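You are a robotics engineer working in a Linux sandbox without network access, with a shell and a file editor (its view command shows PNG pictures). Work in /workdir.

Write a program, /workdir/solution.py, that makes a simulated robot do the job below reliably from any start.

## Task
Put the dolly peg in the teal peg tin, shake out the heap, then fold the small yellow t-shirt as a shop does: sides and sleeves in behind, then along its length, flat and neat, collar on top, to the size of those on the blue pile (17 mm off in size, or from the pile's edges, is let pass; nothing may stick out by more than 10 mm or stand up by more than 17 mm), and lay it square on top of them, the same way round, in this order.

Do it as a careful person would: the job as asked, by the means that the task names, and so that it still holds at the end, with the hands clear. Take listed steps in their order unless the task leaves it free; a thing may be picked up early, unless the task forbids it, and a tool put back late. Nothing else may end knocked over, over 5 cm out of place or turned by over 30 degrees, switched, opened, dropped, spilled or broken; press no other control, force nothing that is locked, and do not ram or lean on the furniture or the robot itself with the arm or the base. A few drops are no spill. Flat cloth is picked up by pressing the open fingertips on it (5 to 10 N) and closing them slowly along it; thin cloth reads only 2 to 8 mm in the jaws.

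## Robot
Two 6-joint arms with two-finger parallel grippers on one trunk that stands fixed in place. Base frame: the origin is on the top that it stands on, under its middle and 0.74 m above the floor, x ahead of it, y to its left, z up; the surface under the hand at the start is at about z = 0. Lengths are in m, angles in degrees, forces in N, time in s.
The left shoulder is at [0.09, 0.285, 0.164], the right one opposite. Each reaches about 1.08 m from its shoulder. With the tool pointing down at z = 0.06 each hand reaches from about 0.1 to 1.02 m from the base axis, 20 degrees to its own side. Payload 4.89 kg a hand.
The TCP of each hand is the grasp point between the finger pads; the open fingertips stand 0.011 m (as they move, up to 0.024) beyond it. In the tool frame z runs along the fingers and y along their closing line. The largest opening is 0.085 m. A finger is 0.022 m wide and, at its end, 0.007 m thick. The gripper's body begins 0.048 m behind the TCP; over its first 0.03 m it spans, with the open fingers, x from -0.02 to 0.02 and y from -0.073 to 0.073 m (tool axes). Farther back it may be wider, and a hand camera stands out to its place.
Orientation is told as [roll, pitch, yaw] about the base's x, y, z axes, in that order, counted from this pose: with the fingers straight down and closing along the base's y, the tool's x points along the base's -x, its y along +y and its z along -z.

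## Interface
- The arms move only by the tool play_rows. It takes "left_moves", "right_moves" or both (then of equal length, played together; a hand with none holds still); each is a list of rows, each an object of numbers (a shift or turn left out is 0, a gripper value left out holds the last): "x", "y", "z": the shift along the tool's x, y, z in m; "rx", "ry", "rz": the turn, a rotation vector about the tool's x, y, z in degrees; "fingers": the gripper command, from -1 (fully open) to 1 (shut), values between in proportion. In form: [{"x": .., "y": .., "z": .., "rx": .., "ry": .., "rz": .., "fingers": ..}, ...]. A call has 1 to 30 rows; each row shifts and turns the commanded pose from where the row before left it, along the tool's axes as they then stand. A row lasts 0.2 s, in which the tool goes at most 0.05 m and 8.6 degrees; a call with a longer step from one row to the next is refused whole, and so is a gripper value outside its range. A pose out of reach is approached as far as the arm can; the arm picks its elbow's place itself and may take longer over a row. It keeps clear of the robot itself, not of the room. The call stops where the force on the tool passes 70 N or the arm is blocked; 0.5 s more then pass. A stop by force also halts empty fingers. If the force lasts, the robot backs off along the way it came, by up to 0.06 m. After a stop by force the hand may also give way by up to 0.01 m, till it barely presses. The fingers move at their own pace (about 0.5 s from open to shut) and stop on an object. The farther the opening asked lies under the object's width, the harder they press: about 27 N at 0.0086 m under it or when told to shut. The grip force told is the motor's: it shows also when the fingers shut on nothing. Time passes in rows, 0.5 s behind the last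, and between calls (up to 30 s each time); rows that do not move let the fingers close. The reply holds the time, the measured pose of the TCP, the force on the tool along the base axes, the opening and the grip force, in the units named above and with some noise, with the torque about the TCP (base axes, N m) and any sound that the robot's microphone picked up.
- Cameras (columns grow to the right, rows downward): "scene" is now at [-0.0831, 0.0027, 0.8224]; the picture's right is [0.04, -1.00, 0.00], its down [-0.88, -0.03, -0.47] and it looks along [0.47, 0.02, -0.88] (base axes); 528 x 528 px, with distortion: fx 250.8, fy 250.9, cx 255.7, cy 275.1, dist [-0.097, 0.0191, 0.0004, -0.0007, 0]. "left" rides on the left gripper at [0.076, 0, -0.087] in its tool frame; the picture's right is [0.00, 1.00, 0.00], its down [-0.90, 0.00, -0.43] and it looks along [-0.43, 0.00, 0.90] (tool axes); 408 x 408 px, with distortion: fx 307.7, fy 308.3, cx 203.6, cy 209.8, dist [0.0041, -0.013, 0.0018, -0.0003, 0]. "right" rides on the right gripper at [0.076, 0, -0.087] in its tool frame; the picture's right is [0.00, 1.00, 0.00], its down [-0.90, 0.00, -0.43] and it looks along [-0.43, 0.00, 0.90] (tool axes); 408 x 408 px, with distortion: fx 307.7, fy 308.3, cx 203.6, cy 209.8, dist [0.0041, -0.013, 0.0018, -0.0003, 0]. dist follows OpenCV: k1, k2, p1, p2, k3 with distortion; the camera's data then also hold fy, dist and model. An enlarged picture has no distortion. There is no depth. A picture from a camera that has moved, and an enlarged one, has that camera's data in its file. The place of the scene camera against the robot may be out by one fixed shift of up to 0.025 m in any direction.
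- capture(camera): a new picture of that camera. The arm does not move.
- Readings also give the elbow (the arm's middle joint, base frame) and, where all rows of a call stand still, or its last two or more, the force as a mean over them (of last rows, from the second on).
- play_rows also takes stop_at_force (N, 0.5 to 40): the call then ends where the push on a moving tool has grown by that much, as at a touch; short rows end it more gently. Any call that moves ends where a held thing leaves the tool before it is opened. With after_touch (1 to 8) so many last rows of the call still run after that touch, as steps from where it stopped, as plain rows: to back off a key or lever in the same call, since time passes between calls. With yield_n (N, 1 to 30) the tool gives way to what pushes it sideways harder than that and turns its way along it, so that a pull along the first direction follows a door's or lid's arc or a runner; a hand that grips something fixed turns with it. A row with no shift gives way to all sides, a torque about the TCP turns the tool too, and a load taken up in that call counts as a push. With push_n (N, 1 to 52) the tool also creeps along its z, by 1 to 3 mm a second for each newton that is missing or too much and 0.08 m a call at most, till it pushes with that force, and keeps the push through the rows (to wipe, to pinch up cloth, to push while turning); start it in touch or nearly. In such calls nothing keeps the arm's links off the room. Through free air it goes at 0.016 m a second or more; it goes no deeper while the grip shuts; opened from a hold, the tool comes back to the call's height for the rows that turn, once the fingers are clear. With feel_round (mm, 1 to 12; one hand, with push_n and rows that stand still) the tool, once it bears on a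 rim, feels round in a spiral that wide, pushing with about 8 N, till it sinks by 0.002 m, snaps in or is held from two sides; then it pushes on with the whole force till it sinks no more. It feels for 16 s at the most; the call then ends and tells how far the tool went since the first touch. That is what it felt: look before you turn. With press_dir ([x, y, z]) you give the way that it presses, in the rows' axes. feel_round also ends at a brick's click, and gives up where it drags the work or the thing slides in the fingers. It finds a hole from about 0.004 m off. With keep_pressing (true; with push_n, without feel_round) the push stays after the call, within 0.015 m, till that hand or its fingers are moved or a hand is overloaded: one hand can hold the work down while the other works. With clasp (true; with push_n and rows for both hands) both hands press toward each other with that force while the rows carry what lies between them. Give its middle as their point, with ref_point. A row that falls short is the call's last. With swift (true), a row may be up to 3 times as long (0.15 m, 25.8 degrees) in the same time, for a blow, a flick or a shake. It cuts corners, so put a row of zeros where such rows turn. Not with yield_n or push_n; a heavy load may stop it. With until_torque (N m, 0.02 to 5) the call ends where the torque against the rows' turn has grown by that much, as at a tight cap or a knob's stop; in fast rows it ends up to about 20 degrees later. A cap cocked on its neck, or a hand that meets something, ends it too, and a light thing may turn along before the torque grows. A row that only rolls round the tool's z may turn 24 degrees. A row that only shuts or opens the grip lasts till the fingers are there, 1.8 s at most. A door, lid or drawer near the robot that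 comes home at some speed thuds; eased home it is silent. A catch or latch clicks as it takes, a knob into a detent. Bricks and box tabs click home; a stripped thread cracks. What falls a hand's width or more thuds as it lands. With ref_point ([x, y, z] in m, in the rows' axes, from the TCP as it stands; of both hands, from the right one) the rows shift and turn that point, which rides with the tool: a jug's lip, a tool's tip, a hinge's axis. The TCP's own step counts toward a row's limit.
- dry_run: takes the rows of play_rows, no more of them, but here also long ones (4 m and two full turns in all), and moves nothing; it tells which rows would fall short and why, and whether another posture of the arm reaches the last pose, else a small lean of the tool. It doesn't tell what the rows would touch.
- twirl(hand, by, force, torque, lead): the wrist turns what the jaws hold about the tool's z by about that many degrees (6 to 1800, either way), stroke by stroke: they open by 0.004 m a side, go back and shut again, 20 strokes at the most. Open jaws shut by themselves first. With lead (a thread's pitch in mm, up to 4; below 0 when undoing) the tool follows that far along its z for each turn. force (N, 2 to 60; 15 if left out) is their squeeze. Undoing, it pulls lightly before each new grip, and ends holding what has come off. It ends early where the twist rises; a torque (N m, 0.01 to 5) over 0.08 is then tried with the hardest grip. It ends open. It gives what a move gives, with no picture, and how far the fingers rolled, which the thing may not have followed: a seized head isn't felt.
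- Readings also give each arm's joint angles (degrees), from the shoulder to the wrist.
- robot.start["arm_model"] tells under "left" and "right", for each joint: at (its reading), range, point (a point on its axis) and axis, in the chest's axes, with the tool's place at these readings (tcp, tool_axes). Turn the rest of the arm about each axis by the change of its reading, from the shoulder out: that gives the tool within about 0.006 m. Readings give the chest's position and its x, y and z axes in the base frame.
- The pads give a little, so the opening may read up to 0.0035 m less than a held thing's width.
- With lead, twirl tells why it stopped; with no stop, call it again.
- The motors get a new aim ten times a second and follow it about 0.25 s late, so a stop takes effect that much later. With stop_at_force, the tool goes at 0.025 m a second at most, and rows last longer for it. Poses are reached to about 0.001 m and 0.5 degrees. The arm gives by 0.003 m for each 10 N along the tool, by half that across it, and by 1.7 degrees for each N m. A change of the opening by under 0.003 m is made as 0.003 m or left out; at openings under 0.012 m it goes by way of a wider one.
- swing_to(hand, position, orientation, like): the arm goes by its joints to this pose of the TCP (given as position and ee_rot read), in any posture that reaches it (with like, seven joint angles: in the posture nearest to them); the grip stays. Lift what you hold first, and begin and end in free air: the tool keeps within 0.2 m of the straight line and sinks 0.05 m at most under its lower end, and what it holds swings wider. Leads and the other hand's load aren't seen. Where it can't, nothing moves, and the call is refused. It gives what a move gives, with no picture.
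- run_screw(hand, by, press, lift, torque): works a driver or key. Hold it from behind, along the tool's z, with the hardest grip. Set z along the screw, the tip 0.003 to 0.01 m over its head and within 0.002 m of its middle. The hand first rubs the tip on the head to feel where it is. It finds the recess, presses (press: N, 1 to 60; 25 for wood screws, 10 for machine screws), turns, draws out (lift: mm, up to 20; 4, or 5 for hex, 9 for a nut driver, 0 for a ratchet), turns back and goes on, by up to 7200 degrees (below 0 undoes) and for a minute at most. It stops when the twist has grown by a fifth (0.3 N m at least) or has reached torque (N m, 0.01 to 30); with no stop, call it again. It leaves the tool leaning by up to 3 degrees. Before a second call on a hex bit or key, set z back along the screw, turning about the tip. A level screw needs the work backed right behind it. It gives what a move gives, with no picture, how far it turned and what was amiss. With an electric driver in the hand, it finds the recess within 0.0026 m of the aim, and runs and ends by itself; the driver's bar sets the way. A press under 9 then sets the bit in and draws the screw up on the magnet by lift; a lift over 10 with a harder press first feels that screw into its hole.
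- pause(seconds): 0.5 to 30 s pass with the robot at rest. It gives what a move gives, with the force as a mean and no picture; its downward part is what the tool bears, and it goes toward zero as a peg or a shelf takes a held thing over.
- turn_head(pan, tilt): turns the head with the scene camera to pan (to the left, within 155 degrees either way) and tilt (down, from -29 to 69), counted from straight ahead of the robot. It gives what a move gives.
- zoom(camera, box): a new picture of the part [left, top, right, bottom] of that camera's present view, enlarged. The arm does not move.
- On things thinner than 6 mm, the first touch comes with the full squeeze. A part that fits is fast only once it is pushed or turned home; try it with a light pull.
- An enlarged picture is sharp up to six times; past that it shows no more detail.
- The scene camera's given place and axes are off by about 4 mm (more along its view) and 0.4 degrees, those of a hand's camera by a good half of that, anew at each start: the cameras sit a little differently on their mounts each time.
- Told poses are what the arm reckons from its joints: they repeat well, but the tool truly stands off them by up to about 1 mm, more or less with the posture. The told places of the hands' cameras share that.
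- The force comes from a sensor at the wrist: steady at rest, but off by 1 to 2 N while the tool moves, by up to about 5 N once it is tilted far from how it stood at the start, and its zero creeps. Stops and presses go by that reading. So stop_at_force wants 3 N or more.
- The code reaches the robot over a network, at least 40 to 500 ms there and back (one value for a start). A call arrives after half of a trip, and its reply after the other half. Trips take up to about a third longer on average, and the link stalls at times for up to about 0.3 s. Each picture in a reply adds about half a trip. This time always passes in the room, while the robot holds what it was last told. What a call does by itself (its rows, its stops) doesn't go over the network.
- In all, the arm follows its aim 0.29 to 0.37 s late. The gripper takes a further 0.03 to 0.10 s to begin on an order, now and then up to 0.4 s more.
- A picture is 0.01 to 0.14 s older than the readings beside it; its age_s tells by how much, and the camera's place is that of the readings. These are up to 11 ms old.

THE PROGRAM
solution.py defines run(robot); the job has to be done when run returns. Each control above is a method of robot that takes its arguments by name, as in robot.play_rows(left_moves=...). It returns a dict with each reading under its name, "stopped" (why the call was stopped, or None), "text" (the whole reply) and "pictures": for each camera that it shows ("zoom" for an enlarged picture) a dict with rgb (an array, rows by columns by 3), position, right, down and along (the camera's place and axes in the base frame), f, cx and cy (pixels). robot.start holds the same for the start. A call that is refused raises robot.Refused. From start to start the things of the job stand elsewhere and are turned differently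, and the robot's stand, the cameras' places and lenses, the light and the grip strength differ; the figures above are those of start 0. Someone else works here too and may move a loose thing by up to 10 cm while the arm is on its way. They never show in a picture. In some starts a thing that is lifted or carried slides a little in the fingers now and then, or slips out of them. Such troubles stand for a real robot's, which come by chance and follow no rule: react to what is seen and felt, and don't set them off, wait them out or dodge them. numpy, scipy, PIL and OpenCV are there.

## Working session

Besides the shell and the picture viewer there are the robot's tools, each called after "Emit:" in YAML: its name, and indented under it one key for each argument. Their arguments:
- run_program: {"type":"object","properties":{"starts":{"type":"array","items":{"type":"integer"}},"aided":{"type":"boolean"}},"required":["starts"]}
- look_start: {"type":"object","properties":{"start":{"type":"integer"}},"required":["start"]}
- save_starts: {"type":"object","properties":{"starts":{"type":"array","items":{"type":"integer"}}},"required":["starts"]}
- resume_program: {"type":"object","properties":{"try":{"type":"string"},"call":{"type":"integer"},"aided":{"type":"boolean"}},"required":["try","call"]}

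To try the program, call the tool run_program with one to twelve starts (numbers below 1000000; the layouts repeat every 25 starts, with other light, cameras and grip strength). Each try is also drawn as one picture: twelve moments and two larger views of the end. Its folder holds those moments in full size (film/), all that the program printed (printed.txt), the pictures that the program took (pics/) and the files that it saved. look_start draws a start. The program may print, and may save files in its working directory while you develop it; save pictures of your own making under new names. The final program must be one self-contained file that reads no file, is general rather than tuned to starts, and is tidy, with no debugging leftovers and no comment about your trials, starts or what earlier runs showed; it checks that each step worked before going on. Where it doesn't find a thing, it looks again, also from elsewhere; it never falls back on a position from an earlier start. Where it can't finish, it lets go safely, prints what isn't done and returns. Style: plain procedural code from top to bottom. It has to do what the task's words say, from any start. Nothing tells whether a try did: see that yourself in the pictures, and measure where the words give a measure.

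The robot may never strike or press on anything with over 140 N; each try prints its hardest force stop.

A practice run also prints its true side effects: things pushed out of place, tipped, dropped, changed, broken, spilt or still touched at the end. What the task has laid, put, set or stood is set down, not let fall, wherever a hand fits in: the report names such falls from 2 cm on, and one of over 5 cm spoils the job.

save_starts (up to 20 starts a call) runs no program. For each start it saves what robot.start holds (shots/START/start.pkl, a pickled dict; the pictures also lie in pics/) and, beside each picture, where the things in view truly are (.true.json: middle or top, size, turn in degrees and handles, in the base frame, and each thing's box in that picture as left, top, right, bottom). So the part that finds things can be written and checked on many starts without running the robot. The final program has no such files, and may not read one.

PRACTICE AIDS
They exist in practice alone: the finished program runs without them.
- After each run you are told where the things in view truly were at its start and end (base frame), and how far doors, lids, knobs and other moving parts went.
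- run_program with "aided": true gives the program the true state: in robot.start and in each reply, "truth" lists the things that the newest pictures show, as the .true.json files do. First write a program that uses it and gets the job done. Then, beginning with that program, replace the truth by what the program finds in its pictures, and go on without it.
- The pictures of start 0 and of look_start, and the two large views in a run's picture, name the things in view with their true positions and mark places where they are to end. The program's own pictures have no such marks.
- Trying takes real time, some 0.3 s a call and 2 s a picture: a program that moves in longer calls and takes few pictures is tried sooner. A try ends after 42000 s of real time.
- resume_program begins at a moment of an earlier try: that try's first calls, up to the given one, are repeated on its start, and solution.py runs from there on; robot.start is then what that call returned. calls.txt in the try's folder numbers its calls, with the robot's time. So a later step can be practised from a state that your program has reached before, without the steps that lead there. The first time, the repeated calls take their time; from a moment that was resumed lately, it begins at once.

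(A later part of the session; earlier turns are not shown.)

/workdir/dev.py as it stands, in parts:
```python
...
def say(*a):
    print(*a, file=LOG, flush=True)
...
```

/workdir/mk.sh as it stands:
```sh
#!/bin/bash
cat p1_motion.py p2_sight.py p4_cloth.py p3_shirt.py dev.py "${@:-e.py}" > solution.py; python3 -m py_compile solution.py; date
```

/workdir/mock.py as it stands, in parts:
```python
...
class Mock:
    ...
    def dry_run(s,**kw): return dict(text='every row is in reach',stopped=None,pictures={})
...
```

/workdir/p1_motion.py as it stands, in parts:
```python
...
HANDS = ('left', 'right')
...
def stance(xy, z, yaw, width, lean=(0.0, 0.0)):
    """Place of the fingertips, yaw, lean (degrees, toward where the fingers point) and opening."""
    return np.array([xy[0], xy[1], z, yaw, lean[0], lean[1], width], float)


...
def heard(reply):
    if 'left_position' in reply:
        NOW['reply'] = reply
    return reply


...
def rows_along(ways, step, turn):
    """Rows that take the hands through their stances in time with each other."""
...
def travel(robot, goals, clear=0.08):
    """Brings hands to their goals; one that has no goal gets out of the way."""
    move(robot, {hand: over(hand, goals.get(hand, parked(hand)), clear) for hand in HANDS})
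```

View /workdir/tmp/b.png

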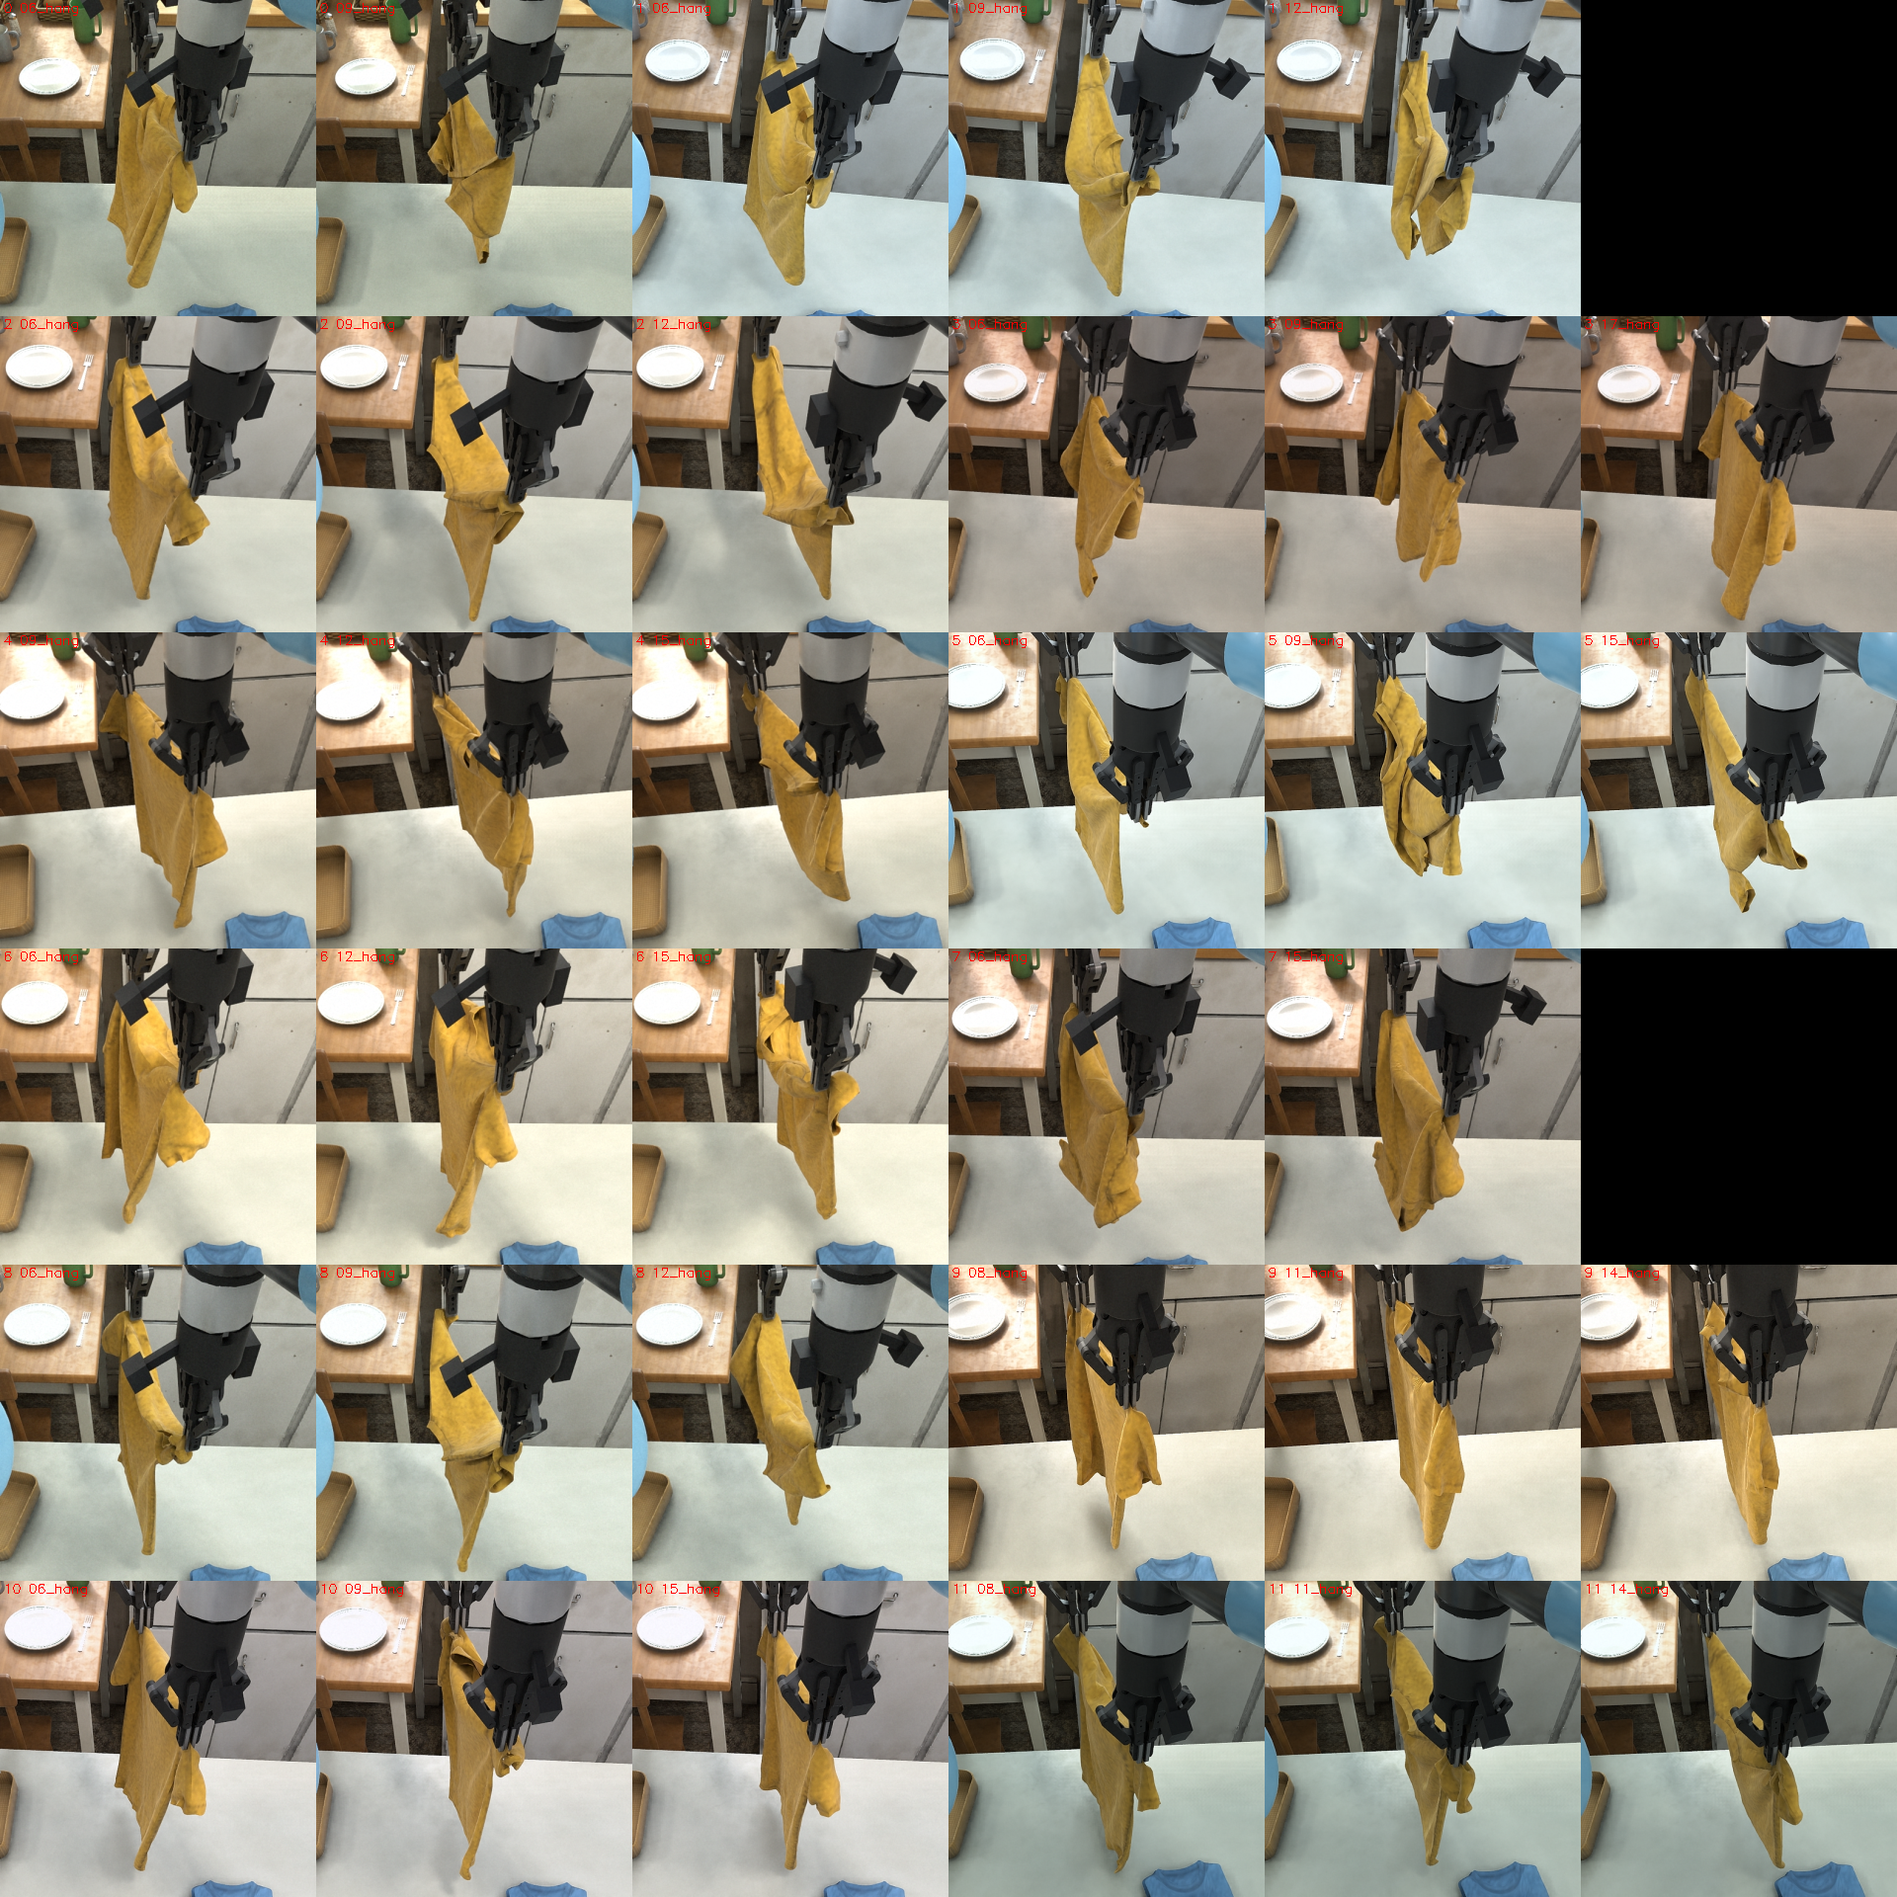

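View /workdir/tmp/a.png

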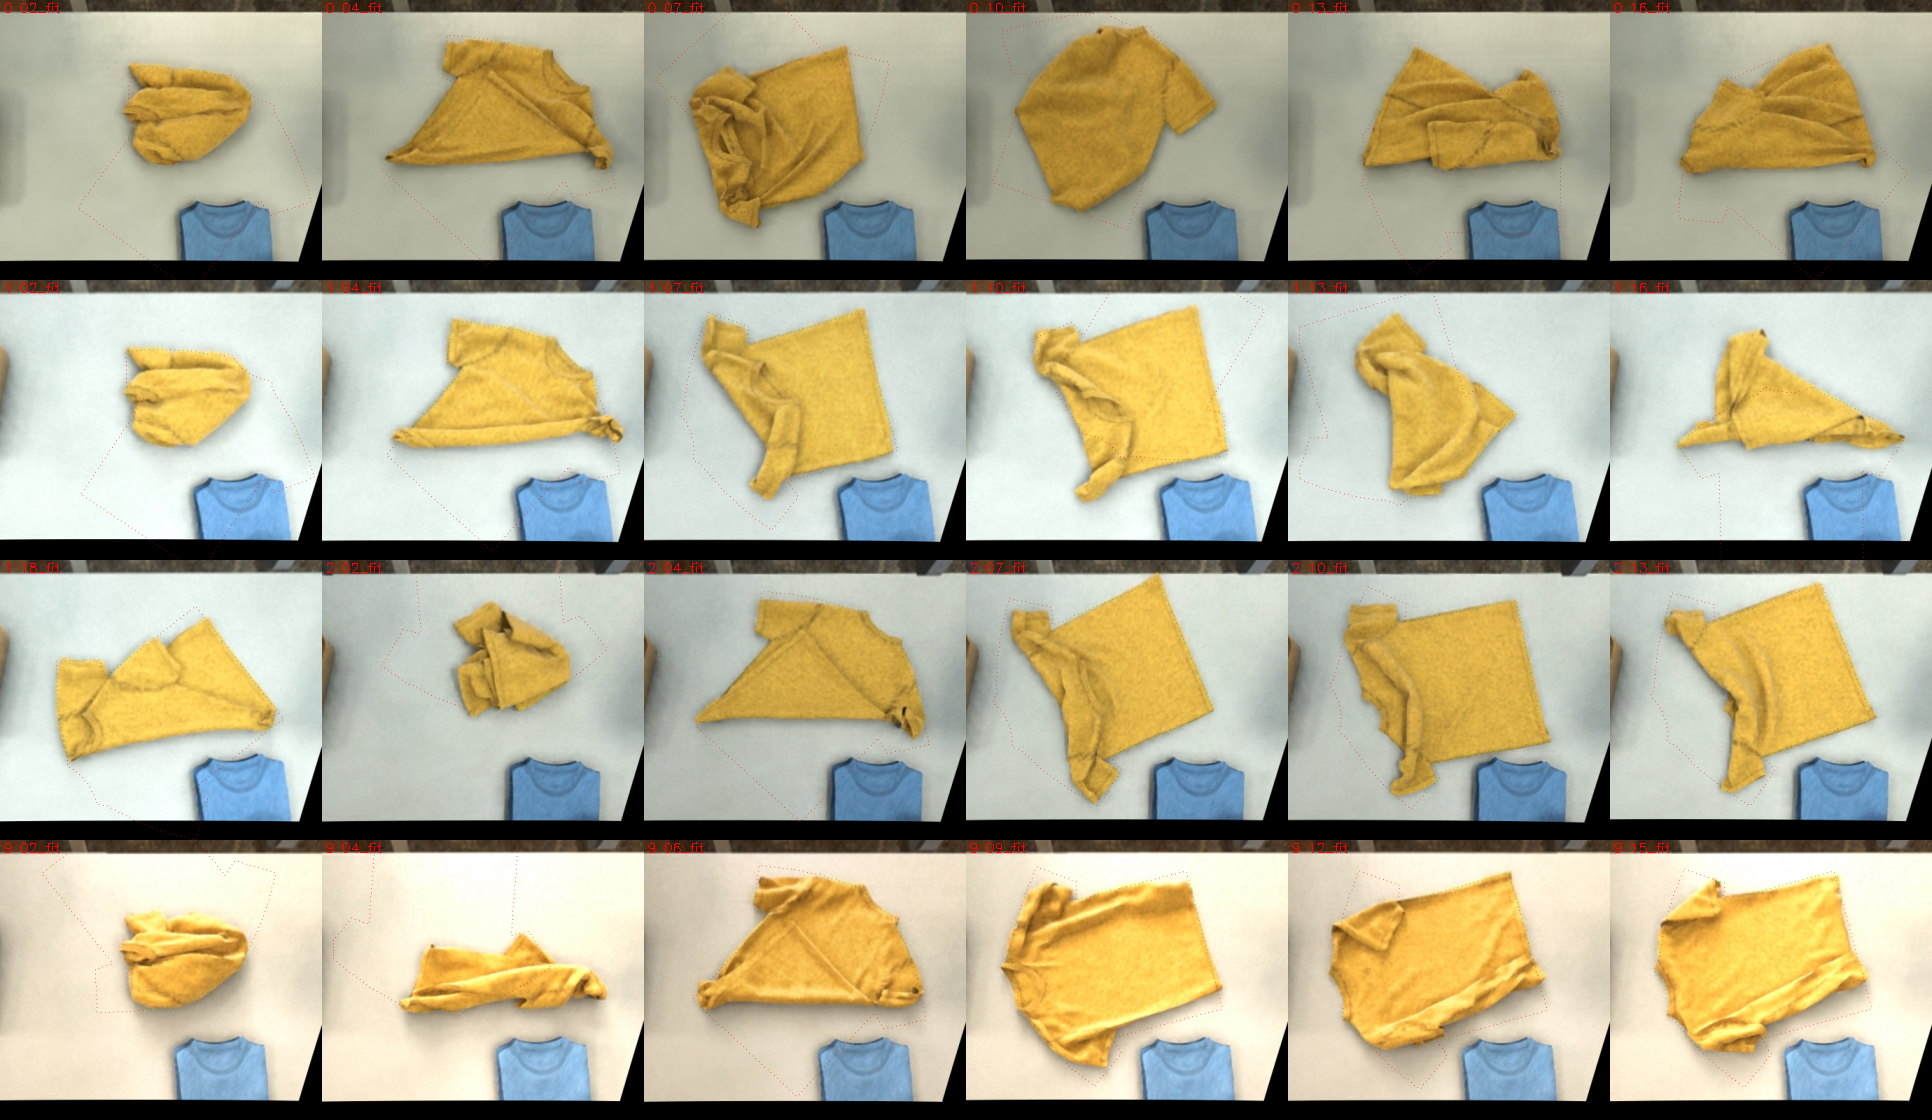

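```bash
cd /workdir; tail -60 runs/014_start4/log.txt | cut -c1-330; python3 vm.py 014 'side|hem' 1.0 4; which gcc cc clang tcc
```

```text
  t=84.5 l [0.4526, -0.0931, 0.0269] [0, 0, -53] w=0.0032 F=[0.3, -0.6, 5.6] 
  t=87.9 l [0.6597, 0.126, 0.3195] [0, 0, -90] w=0.0032 F=[0.0, -0.4, -0.9] r [0.6599, -0.2662, 0.3218] [0, 0, 90] w=0.0029 F=[0.3, 0.3, -0.5] 
  t=91.7 l [0.6599, 0.1926, 0.3224] [0, 0, -90] w=0.0032 F=[0.3, -1.6, -0.7] r [0.6603, -0.3332, 0.3229] [0, 0, 90] w=0.0023 F=[0.4, 1.5, -0.6] stopped in row 16 (right hand): the force on the tool changed by as much as was asked; the commanded pose now lies on the row's line, as far along as the tool got
  t=95.9 l [0.4107, 0.187, 0.0345] [0, 0, -90] w=0.0501 F=[0.2, 0.3, 0.0] r [0.4102, -0.3264, 0.0348] [0, 0, 90] w=0.0501 F=[0.7, 0.1, 0.2] 
  t=99.4 l [0.3439, 0.0001, 0.5469] [0, -3, 0] w=0.0852 F=[-0.1, 0.2, -0.7] r [0.4203, -0.4799, 0.2742] [0, 0, 0] w=0.0852 F=[0.0, 0.5, -0.7] 
   TRUTH {'centre': [0.506, -0.057, 0.006], 'corners': [[0.402, 0.204, 0.007], [0.384, -0.292, 0.014], [0.672, -0.207, 0.012], [0.61, 0.111, 0.002]], 'top_z': 0.025, 'own_corners': [[0.564, -0.102, 0.003], [0.387, -0.291, 0.025], [0.653, -0.193, 0.001], [0.412, 0.203, 0.006]], 'lies_open': 0.65, 'neck': [0.63, 0.058, 0.002]}
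FIT [ 0.64   0.055 34.527] score 0.60 good 0.47 area 0.0948 up True
KEEP 7 fit
== shoulders -1
  t=104.0 l [0.5142, 0.1294, 0.0291] [0, 0, 123] w=0.0300 F=[0.2, 0.0, 0.1] r [0.6544, -0.0879, 0.0285] [0, 0, 123] w=0.0304 F=[-0.1, 0.4, 0.3] 
  t=111.3 l [0.502, 0.1219, 0.027] [0, 0, 123] w=0.0023 F=[1.2, -0.3, 6.8] r [0.6422, -0.0955, 0.0264] [0, 0, 123] w=0.0036 F=[1.4, 2.2, 6.2] 
  t=116.4 l [0.5905, 0.0149, 0.4193] [0, 0, 20] w=0.0023 F=[-0.4, -0.1, -0.2] r [0.3466, -0.0735, 0.4189] [0, 0, 20] w=0.0036 F=[0.6, 0.1, -0.4] 
  t=122.6 l [0.5438, 0.1516, 0.0745] [0, 0, 20] w=0.0304 F=[0.0, -0.1, -0.8] r [0.3003, 0.0619, 0.0748] [0, 0, 20] w=0.0304 F=[0.2, 0.0, -0.7] 
  t=126.3 l [0.345, 0.0016, 0.5474] [0, -3, 0] w=0.0852 F=[0.2, 0.3, -0.9] r [0.4199, -0.479, 0.2739] [0, 0, 0] w=0.0852 F=[0.2, 0.6, -0.3] 
   TRUTH {'centre': [0.466, -0.068, 0.007], 'corners': [[0.254, -0.01, 0.008], [0.359, -0.312, 0.013], [0.649, -0.238, 0.012], [0.582, 0.116, 0.008]], 'top_z': 0.055, 'own_corners': [[0.645, -0.238, 0.002], [0.367, -0.313, 0.004], [0.257, -0.05, 0.013], [0.614, 0.04, 0.001]], 'lies_open': 0.79, 'neck': [0.446, 0.034, 0.01]}
FIT [ 0.458  0.125 96.175] score 0.33 good 0.42 area 0.1174 up False
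KEEP 10 fit
== shoulders 1
  t=130.3 l [0.596, 0.0786, 0.0293] [0, 0, 9] w=0.0296 F=[-0.1, -0.4, 0.6] r [0.3303, 0.0327, 0.0294] [0, 0, 9] w=0.0300 F=[0.0, 0.4, 0.4] 
  t=137.7 l [0.5975, 0.0644, 0.0274] [0, 0, 9] w=0.0032 F=[0.6, 0.2, 6.4] r [0.3343, 0.0191, 0.0264] [0, 0, 10] w=0.0068 F=[-0.6, 2.0, 5.9] 
  t=140.4 l [0.5943, 0.0159, 0.4189] [0, 0, 20] w=0.0032 F=[0.1, -0.4, -0.9] r [0.3433, -0.0765, 0.4199] [0, 0, 20] w=0.0036 F=[0.3, 0.6, -0.6] 
  t=146.8 l [0.5481, 0.1531, 0.0753] [0, 0, 20] w=0.0300 F=[0.6, 0.2, -1.4] r [0.297, 0.0618, 0.0745] [0, 0, 20] w=0.0304 F=[0.0, 0.5, -0.5] 
  t=150.5 l [0.3452, 0.0014, 0.5467] [0, -3, 0] w=0.0852 F=[0.3, 0.9, 0.1] r [0.4196, -0.48, 0.2737] [0, 0, 0] w=0.0852 F=[0.0, 0.7, -0.1] 
   TRUTH {'centre': [0.457, -0.054, 0.007], 'corners': [[0.246, -0.014, 0.01], [0.388, -0.308, 0.014], [0.669, -0.2, 0.012], [0.589, 0.132, 0.006]], 'top_z': 0.03, 'own_corners': [[0.665, -0.2, 0.002], [0.393, -0.309, 0.004], [0.256, -0.059, 0.005], [0.613, 0.093, 0.001]], 'lies_open': 0.82, 'neck': [0.403, 0.091, 0.002]}
FIT [  0.419   0.139 104.986] score 0.41 good 0.49 area 0.1216 up False
KEEP 13 fit
== shoulders 1
  t=154.5 l [0.5638, 0.1156, 0.0294] [0, 0, 16] w=0.0304 F=[-0.4, -0.5, -0.2] r [0.305, 0.0427, 0.0288] [0, 0, 16] w=0.0304 F=[0.4, 0.2, 0.7] 
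  t=161.8 l [0.569, 0.1023, 0.027] [0, 0, 16] w=0.0040 F=[-0.7, 1.2, 6.1] r [0.3107, 0.029, 0.0271] [0, 0, 16] w=0.0032 F=[-0.6, 1.9, 5.2] 
  t=164.7 l [0.5951, 0.016, 0.4193] [0, 0, 20] w=0.0040 F=[-0.4, -0.3, -0.8] r [0.3435, -0.0764, 0.4196] [0, 0, 20] w=0.0032 F=[0.6, 0.2, -0.1] 
  t=170.9 l [0.5485, 0.1532, 0.0749] [0, 0, 20] w=0.0296 F=[0.0, -0.3, -0.8] r [0.2952, 0.0615, 0.0748] [0, 0, 20] w=0.0304 F=[0.2, -0.3, -0.6] 
  t=174.8 l [0.3452, 0.001, 0.547] [0, -3, 0] w=0.0852 F=[0.0, 0.3, -0.1] r [0.4212, -0.4795, 0.2735] [0, 0, 0] w=0.0848 F=[-0.1, 0.2, -0.3] 
   TRUTH {'centre': [0.471, -0.064, 0.007], 'corners': [[0.282, 0.024, 0.009], [0.42, -0.332, 0.014], [0.699, -0.193, 0.011], [0.638, 0.111, 0.009]], 'top_z': 0.036, 'own_corners': [[0.699, -0.193, 0.011], [0.425, -0.331, 0.003], [0.278, -0.08, 0.001], [0.624, 0.104, 0.001]], 'lies_open': 0.84, 'neck': [0.398, 0.061, 0.002]}
FIT [  0.37    0.117 116.666] score 0.44 good 0.60 area 0.1233 up False
KEEP 16 fit
PROFILE flat [  0.37    0.117 116.666] lo [-127. -163. -180. -184. -146. -149. -151. -153. -155. -160.] hi [-18. 196. 228. 216. 155. 155. 154. 153. 152. 151.] v 20.0 429.0
== side -1 {'left': array([0.1815649 , 0.12115648]), 'right': array([0.14645654, 0.38689118])} (-0.0945, -0.0945)
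  t=178.4 l [0.2693, -0.0861, 0.0294] [0, 0, 26] w=0.0300 F=[0.4, 0.1, -0.1] r [0.4195, -0.308, 0.0284] [0, 0, 27] w=0.0300 F=[0.2, 0.3, 0.4] 
  t=180.9 l [0.2631, -0.0731, 0.0264] [0, 0, 26] w=0.0036 F=[0.7, -1.5, 4.9] r [0.4133, -0.2938, 0.0261] [0, 0, 27] w=0.0020 F=[1.5, -1.5, 5.9] 
  t=184.1 l [0.4257, 0.0104, 0.0337] [0, 30, 26] w=0.0036 F=[-2.7, -3.2, 10.4] r [0.5126, -0.2424, 0.032] [0, 30, 27] w=0.0020 F=[-2.5, -1.7, 6.0] 
  t=186.3 l [0.4544, 0.0251, 0.0708] [0, 0, 26] w=0.0296 F=[-0.2, -0.3, -1.1] r [0.5435, -0.2283, 0.0731] [0, 0, 27] w=0.0300 F=[0.5, 0.4, -0.8] 
  t=189.4 l [0.3456, 0.001, 0.5469] [0, -3, 0] w=0.0852 F=[0.6, 0.1, -0.5] r [0.4201, -0.4807, 0.2725] [0, 0, 0] w=0.0852 F=[0.4, 0.5, 0.1] 
   TRUTH {'centre': [0.524, -0.034, 0.009], 'corners': [[0.367, 0.101, 0.006], [0.532, -0.272, 0.003], [0.721, -0.183, 0.009], [0.627, 0.133, 0.007]], 'top_z': 0.04, 'own_corners': [[0.721, -0.183, 0.009], [0.542, -0.243, 0.017], [0.456, 0.024, 0.032], [0.648, 0.105, 0.001]], 'lies_open': 0.61, 'neck': [0.429, 0.1, 0.002]}
KEEP 19 side
PROFILE side [  0.393   0.129 116.003] lo [-47. -52. -53. -56. -59. -60. -63. -64. -64. -60.] hi [ 42. 186. 224. 221. 155. 155. 155. 154. 153. 153.] v 3.0 429.0
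== side 1 {'left': array([0.20035322, 0.11311071]), 'right': array([0.13743248, 0.38617824])} [0.1025 0.1025]
  t=193.5 l [0.6299, 0.1004, 0.0295] [0, 0, 26] w=0.0304 F=[-0.1, 0.2, 0.6] r [0.6921, -0.1708, 0.0294] [0, 0, 26] w=0.0304 F=[0.2, 0.3, 0.3] 
  t=200.8 l [0.6222, 0.1147, 0.0284] [0, 0, 26] w=0.0040 F=[0.9, -1.4, 4.8] r [0.685, -0.1575, 0.0267] [0, 0, 26] w=0.0032 F=[1.4, -0.7, 4.7] 
  t=204.2 l [0.4391, 0.0267, 0.0351] [0, -30, 26] w=0.0040 F=[3.4, 4.2, 15.9] r [0.6155, -0.192, 0.0326] [0, -30, 26] w=0.0029 F=[2.0, 2.5, 7.5] 
  t=207.3 l [0.407, 0.0112, 0.0692] [0, 0, 26] w=0.0300 F=[0.5, 0.0, -0.9] r [0.5842, -0.2066, 0.0724] [0, 0, 26] w=0.0300 F=[0.5, 0.1, -0.5] 
  t=210.4 l [0.3455, 0.0007, 0.547] [0, -3, 0] w=0.0852 F=[0.2, 0.0, -0.2] r [0.4197, -0.4801, 0.2732] [0, 0, 0] w=0.0848 F=[0.1, 0.6, -0.7] 
   TRUTH {'centre': [0.462, -0.064, 0.013], 'corners': [[0.334, 0.082, 0.007], [0.518, -0.274, 0.008], [0.616, -0.208, 0.012], [0.448, 0.09, 0.021]], 'top_z': 0.051, 'own_corners': [[0.616, -0.208, 0.012], [0.529, -0.247, 0.02], [0.403, -0.011, 0.011], [0.431, 0.03, 0.033]], 'lies_open': 0.36, 'neck': [0.4, 0.088, 0.002]}
KEEP 22 side
PROFILE side [  0.376   0.132 129.052] lo [ -83. -103. -114. -126. -135. -141. -148. -149. -150. -149.] hi [-19.  32.  29.  21.  14.   7.  -5. -20. -28. -28.] v 6.0 434.0
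== hem [3.55057115e-01 1.15521689e-01 1.19291614e+02] 0.39399224826573465
   dry: every row is in reach
  t=215.9 l [0.6048, -0.1779, 0.034] [0, -12, -151] w=0.0264 F=[-0.2, -0.7, -0.6] r [0.4751, -0.2495, 0.0333] [0, -12, 29] w=0.0260 F=[0.4, 0.5, 0.8] 
  t=218.6 l [0.5985, -0.167, 0.0266] [0, -12, -151] w=0.0023 F=[2.0, -5.2, 6.2] r [0.4688, -0.24, 0.0255] [0, -12, 29] w=0.0000 F=[2.1, -1.6, 4.7] 
FAILED the cloth is not in the fingers
1798419197.3901412
(800, 1660, 3)which: no gcc in (/usr/local/sbin:/usr/local/bin:/usr/sbin:/usr/bin:/sbin:/bin)
which: no cc in (/usr/local/sbin:/usr/local/bin:/usr/sbin:/usr/bin:/sbin:/bin)
which: no clang in (/usr/local/sbin:/usr/local/bin:/usr/sbin:/usr/bin:/sbin:/bin)
which: no tcc in (/usr/local/sbin:/usr/local/bin:/usr/sbin:/usr/bin:/sbin:/bin)
```

View /workdir/tmp/a.png

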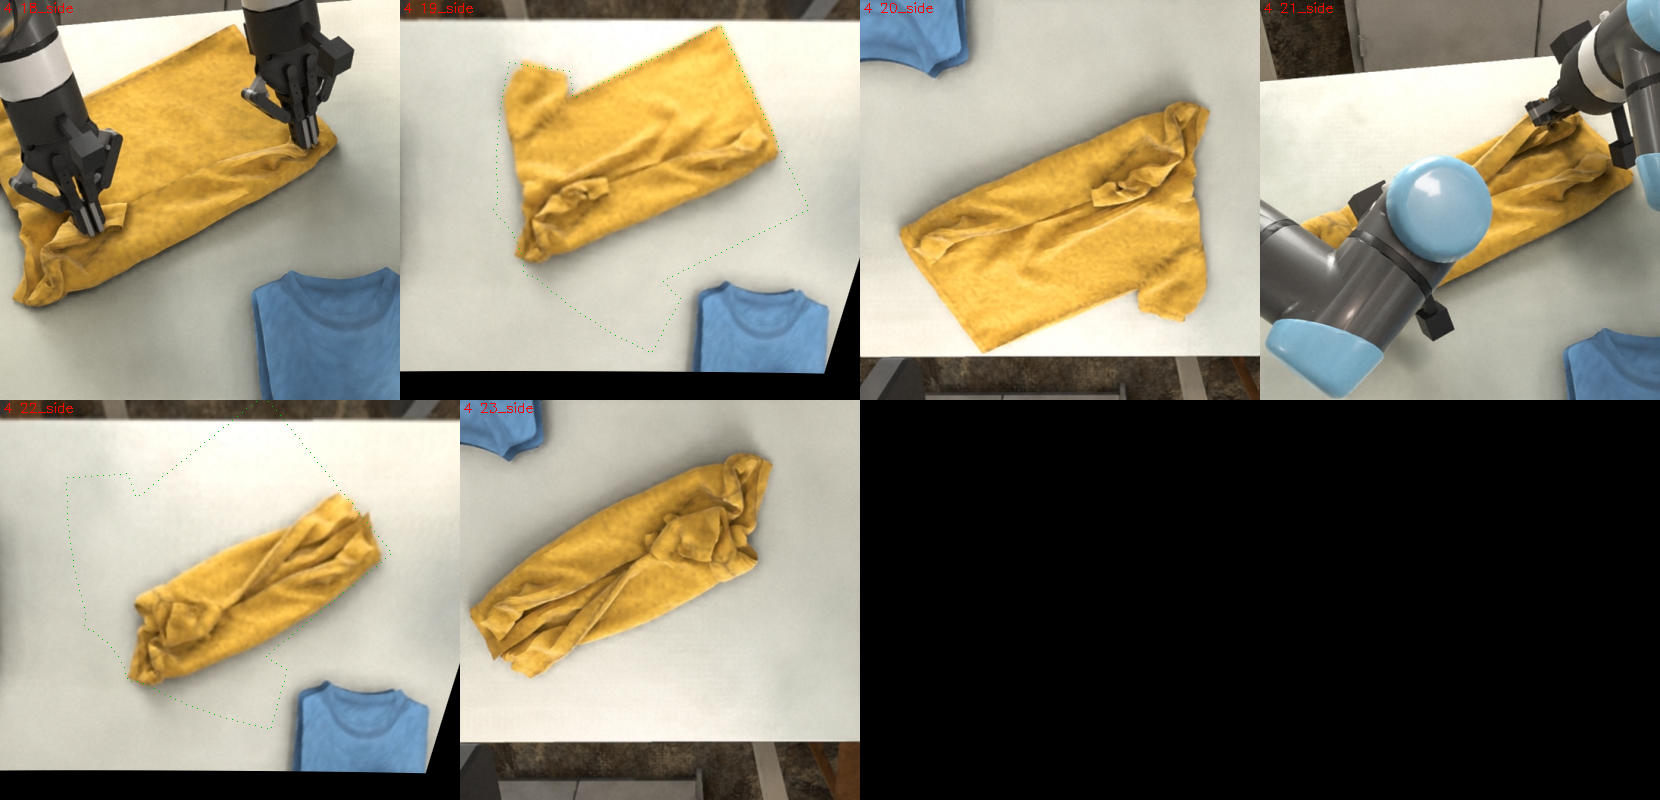

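```bash
cd /workdir
cat > scan.py <<'EOF'


def run(robot):
    heard(robot.start)
    def pair(x, y, z, ry, lx, ly, extra):
        return {'left': stance((x, y + 0.075), z, -90, 0.0, (lx, ly - extra)), 'right': stance((x, y - 0.075), z, ry, 0.0, (lx, ly))}
    for ry in (90, -90):
        try:
            travel(robot, pair(0.42, -0.15, 0.3, ry, 0, 5, 25), 0.3)
        except Trouble as e:
            say('pre', e); continue
        for y in (-0.245, -0.21, -0.18):
            for lx in (15, 0, -15, -30, -45):
                line = []
                for ly in (10, 0, -10, -20, -30):
                    s = ''
                    for extra in (5, 15, 25):
                        g = pair(0.10, y, 0.05, ry, lx, ly, extra)
                        m = pair(0.22, y, 0.17, ry, lx, ly, extra)
                        rows = rows_along({h: [m[h], g[h]] for h in HANDS}, 0.3, 60)
                        text = robot.dry_run(**{h + '_moves': r for h, r in rows.items()})['text']
                        ok = 'every row is in reach' in text
                        s += '#' if ok else '.'
                        if not ok and extra == 15 and y == -0.21:
                            say('WHY', ry, y, lx, ly, text[:420].replace('\n', ' '))
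                    line.append(s)
                say('GRID ry', ry, 'y', y, 'lx %3d' % lx, *line)
        travel(robot, {}, 0.3)
EOF
./mk.sh scan.py
```

```text
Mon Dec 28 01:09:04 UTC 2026
```

Emit:
run_program:
  starts: [0]
  aided: true

```text
start 0: the program ran to its end; ended at 46 s after 454 calls; force stops 0; side effects: none; picture: runs/015_start0/film.png
truly, at the start (base frame, m): dolly peg middle [0.024, -0.074, 0.008], turned 3.0 degrees; tin top [0.031, -0.22, 0.004], turned -91.0 degrees; small yellow t-shirt middle [0.165, 0.209, 0.033], its own corners (two of the hem, then the upper outer ends) [[0.097, 0.209, 0.001], [0.156, 0.211, 0.001], [0.199, 0.11, 0.001], [0.11, 0.287, 0.001]], the middle of its top edge [0.254, 0.203, 0.008], 19% lying open; ironing basket middle [0.435, 0.408, 0.023], turned -1.0 degrees; folded blue t-shirt middle [0.211, -0.188, 0.031], turned -87.0 degrees; folded blue t-shirt middle [0.222, -0.183, 0.01], turned -90.0 degrees
truly, at the end (base frame, m): dolly peg middle [0.024, -0.074, 0.008], turned 3.0 degrees; tin top [0.031, -0.22, 0.004], turned -91.0 degrees; small yellow t-shirt middle [0.165, 0.209, 0.033], its own corners (two of the hem, then the upper outer ends) [[0.097, 0.209, 0.001], [0.156, 0.211, 0.001], [0.199, 0.11, 0.001], [0.11, 0.287, 0.001]], the middle of its top edge [0.254, 0.203, 0.008], 19% lying open; ironing basket middle [0.435, 0.408, 0.023], turned -1.0 degrees; folded blue t-shirt middle [0.211, -0.188, 0.031], turned -87.0 degrees; folded blue t-shirt middle [0.222, -0.183, 0.01], turned -90.0 degrees
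```

```bash
cd /workdir; grep GRID runs/015_start0/log.txt; grep WHY runs/015_start0/log.txt | cut -c1-330 | head -30; grep -v "GRID\|WHY" runs/015_start0/log.txt | head
```

```text
GRID ry 90 y -0.245 lx  15 ... ... ... ... ...
GRID ry 90 y -0.245 lx   0 ... ... ... ... ...
GRID ry 90 y -0.245 lx -15 ... ... ... ... ...
GRID ry 90 y -0.245 lx -30 ... ... ... ... ...
GRID ry 90 y -0.245 lx -45 ... ... ... ... ...
GRID ry 90 y -0.21 lx  15 ... ... ... ... ###
GRID ry 90 y -0.21 lx   0 ... ... ... ### ###
GRID ry 90 y -0.21 lx -15 ... ... ... ... ###
GRID ry 90 y -0.21 lx -30 ... ... ... ### ###
GRID ry 90 y -0.21 lx -45 ... ... ... ### ###
GRID ry 90 y -0.18 lx  15 ... ... ... ### ###
GRID ry 90 y -0.18 lx   0 ... ... ### ### ###
GRID ry 90 y -0.18 lx -15 ... ... ... ### ###
GRID ry 90 y -0.18 lx -30 ... ... ### ### ###
GRID ry 90 y -0.18 lx -45 ... ... ### ### ###
GRID ry -90 y -0.245 lx  15 ... ... ... ... ...
GRID ry -90 y -0.245 lx   0 ... ... ... ... ...
GRID ry -90 y -0.245 lx -15 ... ... ... ... ...
GRID ry -90 y -0.245 lx -30 ... ... ... ... ...
GRID ry -90 y -0.245 lx -45 ... ... ... ... ...
GRID ry -90 y -0.21 lx  15 ... ... ... ### ###
GRID ry -90 y -0.21 lx   0 ... ... ... ### ###
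GRID ry -90 y -0.21 lx -15 ... ... ... ... ###
GRID ry -90 y -0.21 lx -30 ... ... ... ### ###
GRID ry -90 y -0.21 lx -45 ... ... ... ### ###
GRID ry -90 y -0.18 lx  15 ... ... ... ### ###
GRID ry -90 y -0.18 lx   0 ... ... ### ### ###
GRID ry -90 y -0.18 lx -15 ... ... ... ### ###
GRID ry -90 y -0.18 lx -30 ... ... ### ### ###
GRID ry -90 y -0.18 lx -45 ... ... ### ### ###
WHY 90 -0.21 15 10 left hand would fall short: row 2 (row 2: the arm would meet the robot's body; short by 0.008 m and 0.0 degrees; no clear posture reaches the last pose from here; it does with the tool turned by [0.0, 15.0, -1.0] degrees about the base axes) right hand would fall short: row 1, 2 (row 1: the arm would meet the 
WHY 90 -0.21 15 0 right hand would fall short: row 2 (row 2: the arm would meet the robot's body; short by 0.15 m and 0.0 degrees; no clear posture reaches the last pose from here; it does with the tool turned by [-29.0, 0.0, -8.0] degrees about the base axes)
WHY 90 -0.21 15 -10 right hand would fall short: row 2 (row 2: the arm would meet the robot's body; short by 0.065 m and 0.0 degrees; no clear posture reaches the last pose from here; it does with the tool turned by [-14.0, 0.0, -4.0] degrees about the base axes)
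WHY 90 -0.21 15 -20 right hand would fall short: row 2 (row 2: the arm would meet the robot's body; short by 0.015 m and 0.0 degrees; no clear posture reaches the last pose from here; it does with the tool turned by [-11.0, -10.0, 1.0] degrees about the base axes)
WHY 90 -0.21 0 10 right hand would fall short: row 2 (row 2: the arm would meet the robot's body; short by 0.159 m and 0.0 degrees; no clear posture reaches the last pose from here)
WHY 90 -0.21 0 0 right hand would fall short: row 2 (row 2: the arm would meet the robot's body; short by 0.122 m and 0.0 degrees; no clear posture reaches the last pose from here; it does with the tool turned by [-30.0, 0.0, 0.0] degrees about the base axes)
WHY 90 -0.21 0 -10 right hand would fall short: row 2 (row 2: the arm would meet the robot's body; short by 0.078 m and 0.0 degrees; no clear posture reaches the last pose from here; it does with the tool turned by [-15.0, 0.0, 0.0] degrees about the base axes)
WHY 90 -0.21 -15 10 right hand would fall short: row 2 (row 2: the arm would meet the robot's body; short by 0.13 m and 0.0 degrees; no clear posture reaches the last pose from here)
WHY 90 -0.21 -15 0 right hand would fall short: row 2 (row 2: the arm would meet the robot's body; short by 0.098 m and 0.0 degrees; no clear posture reaches the last pose from here; it does with the tool turned by [-29.0, 0.0, 8.0] degrees about the base axes)
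WHY 90 -0.21 -15 -10 right hand would fall short: row 2 (row 2: the arm would meet the robot's body; short by 0.061 m and 0.0 degrees; no clear posture reaches the last pose from here; it does with the tool turned by [-10.0, -10.0, 5.0] degrees about the base axes)
WHY 90 -0.21 -15 -20 right hand would fall short: row 2 (row 2: the arm would meet the robot's body; short by 0.009 m and 0.0 degrees; no clear posture reaches the last pose from here; it does with the tool turned by [1.0, -14.0, 5.0] degrees about the base axes)
WHY 90 -0.21 -30 10 right hand would fall short: row 2 (row 2: the arm would meet the robot's body; short by 0.109 m and 0.0 degrees; no clear posture reaches the last pose from here)
WHY 90 -0.21 -30 0 right hand would fall short: row 2 (row 2: the arm would meet the robot's body; short by 0.074 m and 0.0 degrees; no clear posture reaches the last pose from here; it does with the tool turned by [-26.0, 0.0, 15.0] degrees about the base axes)
WHY 90 -0.21 -30 -10 right hand would fall short: row 2 (row 2: the arm would meet the robot's body; short by 0.04 m and 0.0 degrees; no clear posture reaches the last pose from here; it does with the tool turned by [-13.0, 1.0, 7.0] degrees about the base axes)
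WHY 90 -0.21 -45 10 right hand would fall short: row 2 (row 2: the arm would meet the robot's body; short by 0.09 m and 0.0 degrees; no clear posture reaches the last pose from here; it does with the tool turned by [-21.0, -2.0, 21.0] degrees about the base axes)
WHY 90 -0.21 -45 0 right hand would fall short: row 2 (row 2: the arm would meet the robot's body; short by 0.048 m and 0.0 degrees; no clear posture reaches the last pose from here; it does with the tool turned by [-11.0, 0.0, 11.0] degrees about the base axes)
WHY 90 -0.21 -45 -10 right hand would fall short: row 2 (row 2: the arm would meet the robot's body; short by 0.011 m and 0.0 degrees; no clear posture reaches the last pose from here; it does with the tool turned by [-7.0, -10.0, 9.0] degrees about the base axes)
WHY -90 -0.21 15 10 left hand would fall short: row 2 (row 2: the arm would meet the robot's body; short by 0.008 m and 0.0 degrees; no clear posture reaches the last pose from here; it does with the tool turned by [0.0, 15.0, -1.0] degrees about the base axes) right hand would fall short: row 1, 2 (row 1: the arm would meet the
WHY -90 -0.21 15 0 right hand would fall short: row 2 (row 2: the arm would meet the robot's body; short by 0.15 m and 0.0 degrees; no clear posture reaches the last pose from here; it does with the tool turned by [-20.0, -21.0, -5.0] degrees about the base axes)
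WHY -90 -0.21 15 -10 right hand would fall short: row 2 (row 2: the arm would meet the robot's body; short by 0.065 m and 0.0 degrees; no clear posture reaches the last pose from here; it does with the tool turned by [-10.0, -11.0, -1.0] degrees about the base axes)
WHY -90 -0.21 0 10 right hand would fall short: row 2 (row 2: the arm would meet the robot's body; short by 0.159 m and 0.0 degrees; no clear posture reaches the last pose from here)
WHY -90 -0.21 0 0 right hand would fall short: row 2 (row 2: the arm would meet the robot's body; short by 0.122 m and 0.0 degrees; no clear posture reaches the last pose from here; it does with the tool turned by [-21.0, -21.0, 0.0] degrees about the base axes)
WHY -90 -0.21 0 -10 right hand would fall short: row 2 (row 2: the arm would meet the robot's body; short by 0.078 m and 0.0 degrees; no clear posture reaches the last pose from here; it does with the tool turned by [-11.0, -10.0, 2.0] degrees about the base axes)
WHY -90 -0.21 -15 10 right hand would fall short: row 2 (row 2: the arm would meet the robot's body; short by 0.13 m and 0.0 degrees; no clear posture reaches the last pose from here)
WHY -90 -0.21 -15 0 right hand would fall short: row 2 (row 2: the arm would meet the robot's body; short by 0.098 m and 0.0 degrees; no clear posture reaches the last pose from here; it does with the tool turned by [-20.0, -21.0, 6.0] degrees about the base axes)
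WHY -90 -0.21 -15 -10 right hand would fall short: row 2 (row 2: the arm would meet the robot's body; short by 0.061 m and 0.0 degrees; no clear posture reaches the last pose from here; it does with the tool turned by [-10.0, -10.0, 5.0] degrees about the base axes)
WHY -90 -0.21 -15 -20 right hand would fall short: row 2 (row 2: the arm would meet the robot's body; short by 0.008 m and 0.0 degrees; no clear posture reaches the last pose from here; it does with the tool turned by [1.0, -14.0, 5.0] degrees about the base axes)
WHY -90 -0.21 -30 10 right hand would fall short: row 2 (row 2: the arm would meet the robot's body; short by 0.109 m and 0.0 degrees; no clear posture reaches the last pose from here)
WHY -90 -0.21 -30 0 right hand would fall short: row 2 (row 2: the arm would meet the robot's body; short by 0.074 m and 0.0 degrees; no clear posture reaches the last pose from here; it does with the tool turned by [-26.0, 0.0, 15.0] degrees about the base axes)
WHY -90 -0.21 -30 -10 right hand would fall short: row 2 (row 2: the arm would meet the robot's body; short by 0.038 m and 0.0 degrees; no clear posture reaches the last pose from here; it does with the tool turned by [-13.0, 1.0, 7.0] degrees about the base axes)
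  t=3.5 l [0.4196, -0.067, 0.3217] [0, -20, -90] w=0.0000 F=[0.4, 0.0, 0.2] r [0.4199, -0.2272, 0.3227] [0, -5, 90] w=0.0000 F=[0.1, 0.3, 0.4] 
  t=22.7 l [0.4204, 0.4796, 0.273] [0, 0, 0] w=0.0850 F=[-0.1, 0.0, 1.1] r [0.4203, -0.48, 0.2736] [0, 0, 0] w=0.0850 F=[0.0, 0.0, 0.5] 
  t=26.4 l [0.4197, -0.067, 0.3211] [0, -20, -90] w=0.0000 F=[0.1, -0.9, -0.3] r [0.4197, -0.227, 0.3227] [0, 5, -90] w=0.0000 F=[0.2, -0.4, 0.3] 
  t=45.6 l [0.4204, 0.4804, 0.2736] [0, 0, 0] w=0.0850 F=[0.3, -0.1, -0.2] r [0.4202, -0.48, 0.273] [0, 0, 0] w=0.0850 F=[0.0, -0.1, 0.8] 
```

```bash
cd /workdir; cat > scan.py <<'EOF'


def run(robot):
    heard(robot.start)
    def pair(x, y, z, ry, lx, ly, extra, ug=0.07):
        return {'left': stance((x, y + 0.072), z, -90, 0.0, (lx, ly - extra)), 'right': stance((x, y - ug), z, ry, 0.0, (lx, ly))}
    for ry in (90, -90):
        try:
            travel(robot, pair(0.42, -0.15, 0.3, ry, 0, -10, 15), 0.3)
        except Trouble as e:
            say('pre', e); continue
        for y, ug in ((-0.25, 0.07), (-0.25, 0.055), (-0.23, 0.07)):
            for lx in (10, 0, -15, -30, -45):
                line = []
                for ly in (-25, -30, -35, -40, -45, -50):
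                    s = ''
                    for extra in (-10, 0, 8):
                        g = pair(0.095, y, 0.05, ry, lx, ly, extra, ug)
                        m = pair(0.22, y, 0.17, ry, lx, ly, extra, ug)
                        rows = rows_along({h: [m[h], g[h]] for h in HANDS}, 0.3, 60)
                        text = robot.dry_run(**{h + '_moves': r for h, r in rows.items()})['text']
                        ok = 'every row is in reach' in text
                        s += '#' if ok else 'B' if 'left hand would' in text and 'right hand would' in text else 'l' if 'left hand would' in text else 'r'
                        if not ok and extra == 0 and y == -0.25 and ug == 0.07:
                            say('WHY', ry, y, lx, ly, text[:420].replace('\n', ' '))
                    line.append(s)
                say('GRID ry', ry, 'y', y, ug, 'lx %3d' % lx, *line)
        travel(robot, {}, 0.3)
EOF
./mk.sh scan.py
```

```text
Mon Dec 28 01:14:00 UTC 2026
```

Emit:
run_program:
  starts: [0]
  aided: true

```text
start 0: the program ran to its end; ended at 52 s after 544 calls; force stops 0; side effects: none; picture: runs/016_start0/film.png
truly, at the start (base frame, m): dolly peg middle [0.024, -0.074, 0.008], turned 3.0 degrees; tin top [0.031, -0.22, 0.004], turned -91.0 degrees; small yellow t-shirt middle [0.165, 0.209, 0.033], its own corners (two of the hem, then the upper outer ends) [[0.097, 0.209, 0.001], [0.156, 0.211, 0.001], [0.199, 0.11, 0.001], [0.11, 0.287, 0.001]], the middle of its top edge [0.254, 0.203, 0.008], 19% lying open; ironing basket middle [0.435, 0.408, 0.023], turned -1.0 degrees; folded blue t-shirt middle [0.211, -0.188, 0.031], turned -87.0 degrees; folded blue t-shirt middle [0.222, -0.183, 0.01], turned -90.0 degrees
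truly, at the end (base frame, m): dolly peg middle [0.024, -0.074, 0.008], turned 3.0 degrees; tin top [0.031, -0.22, 0.004], turned -91.0 degrees; small yellow t-shirt middle [0.165, 0.209, 0.033], its own corners (two of the hem, then the upper outer ends) [[0.097, 0.209, 0.001], [0.156, 0.211, 0.001], [0.199, 0.11, 0.001], [0.11, 0.287, 0.001]], the middle of its top edge [0.254, 0.203, 0.008], 19% lying open; ironing basket middle [0.435, 0.408, 0.023], turned -1.0 degrees; folded blue t-shirt middle [0.211, -0.188, 0.031], turned -87.0 degrees; folded blue t-shirt middle [0.222, -0.183, 0.01], turned -90.0 degrees
```

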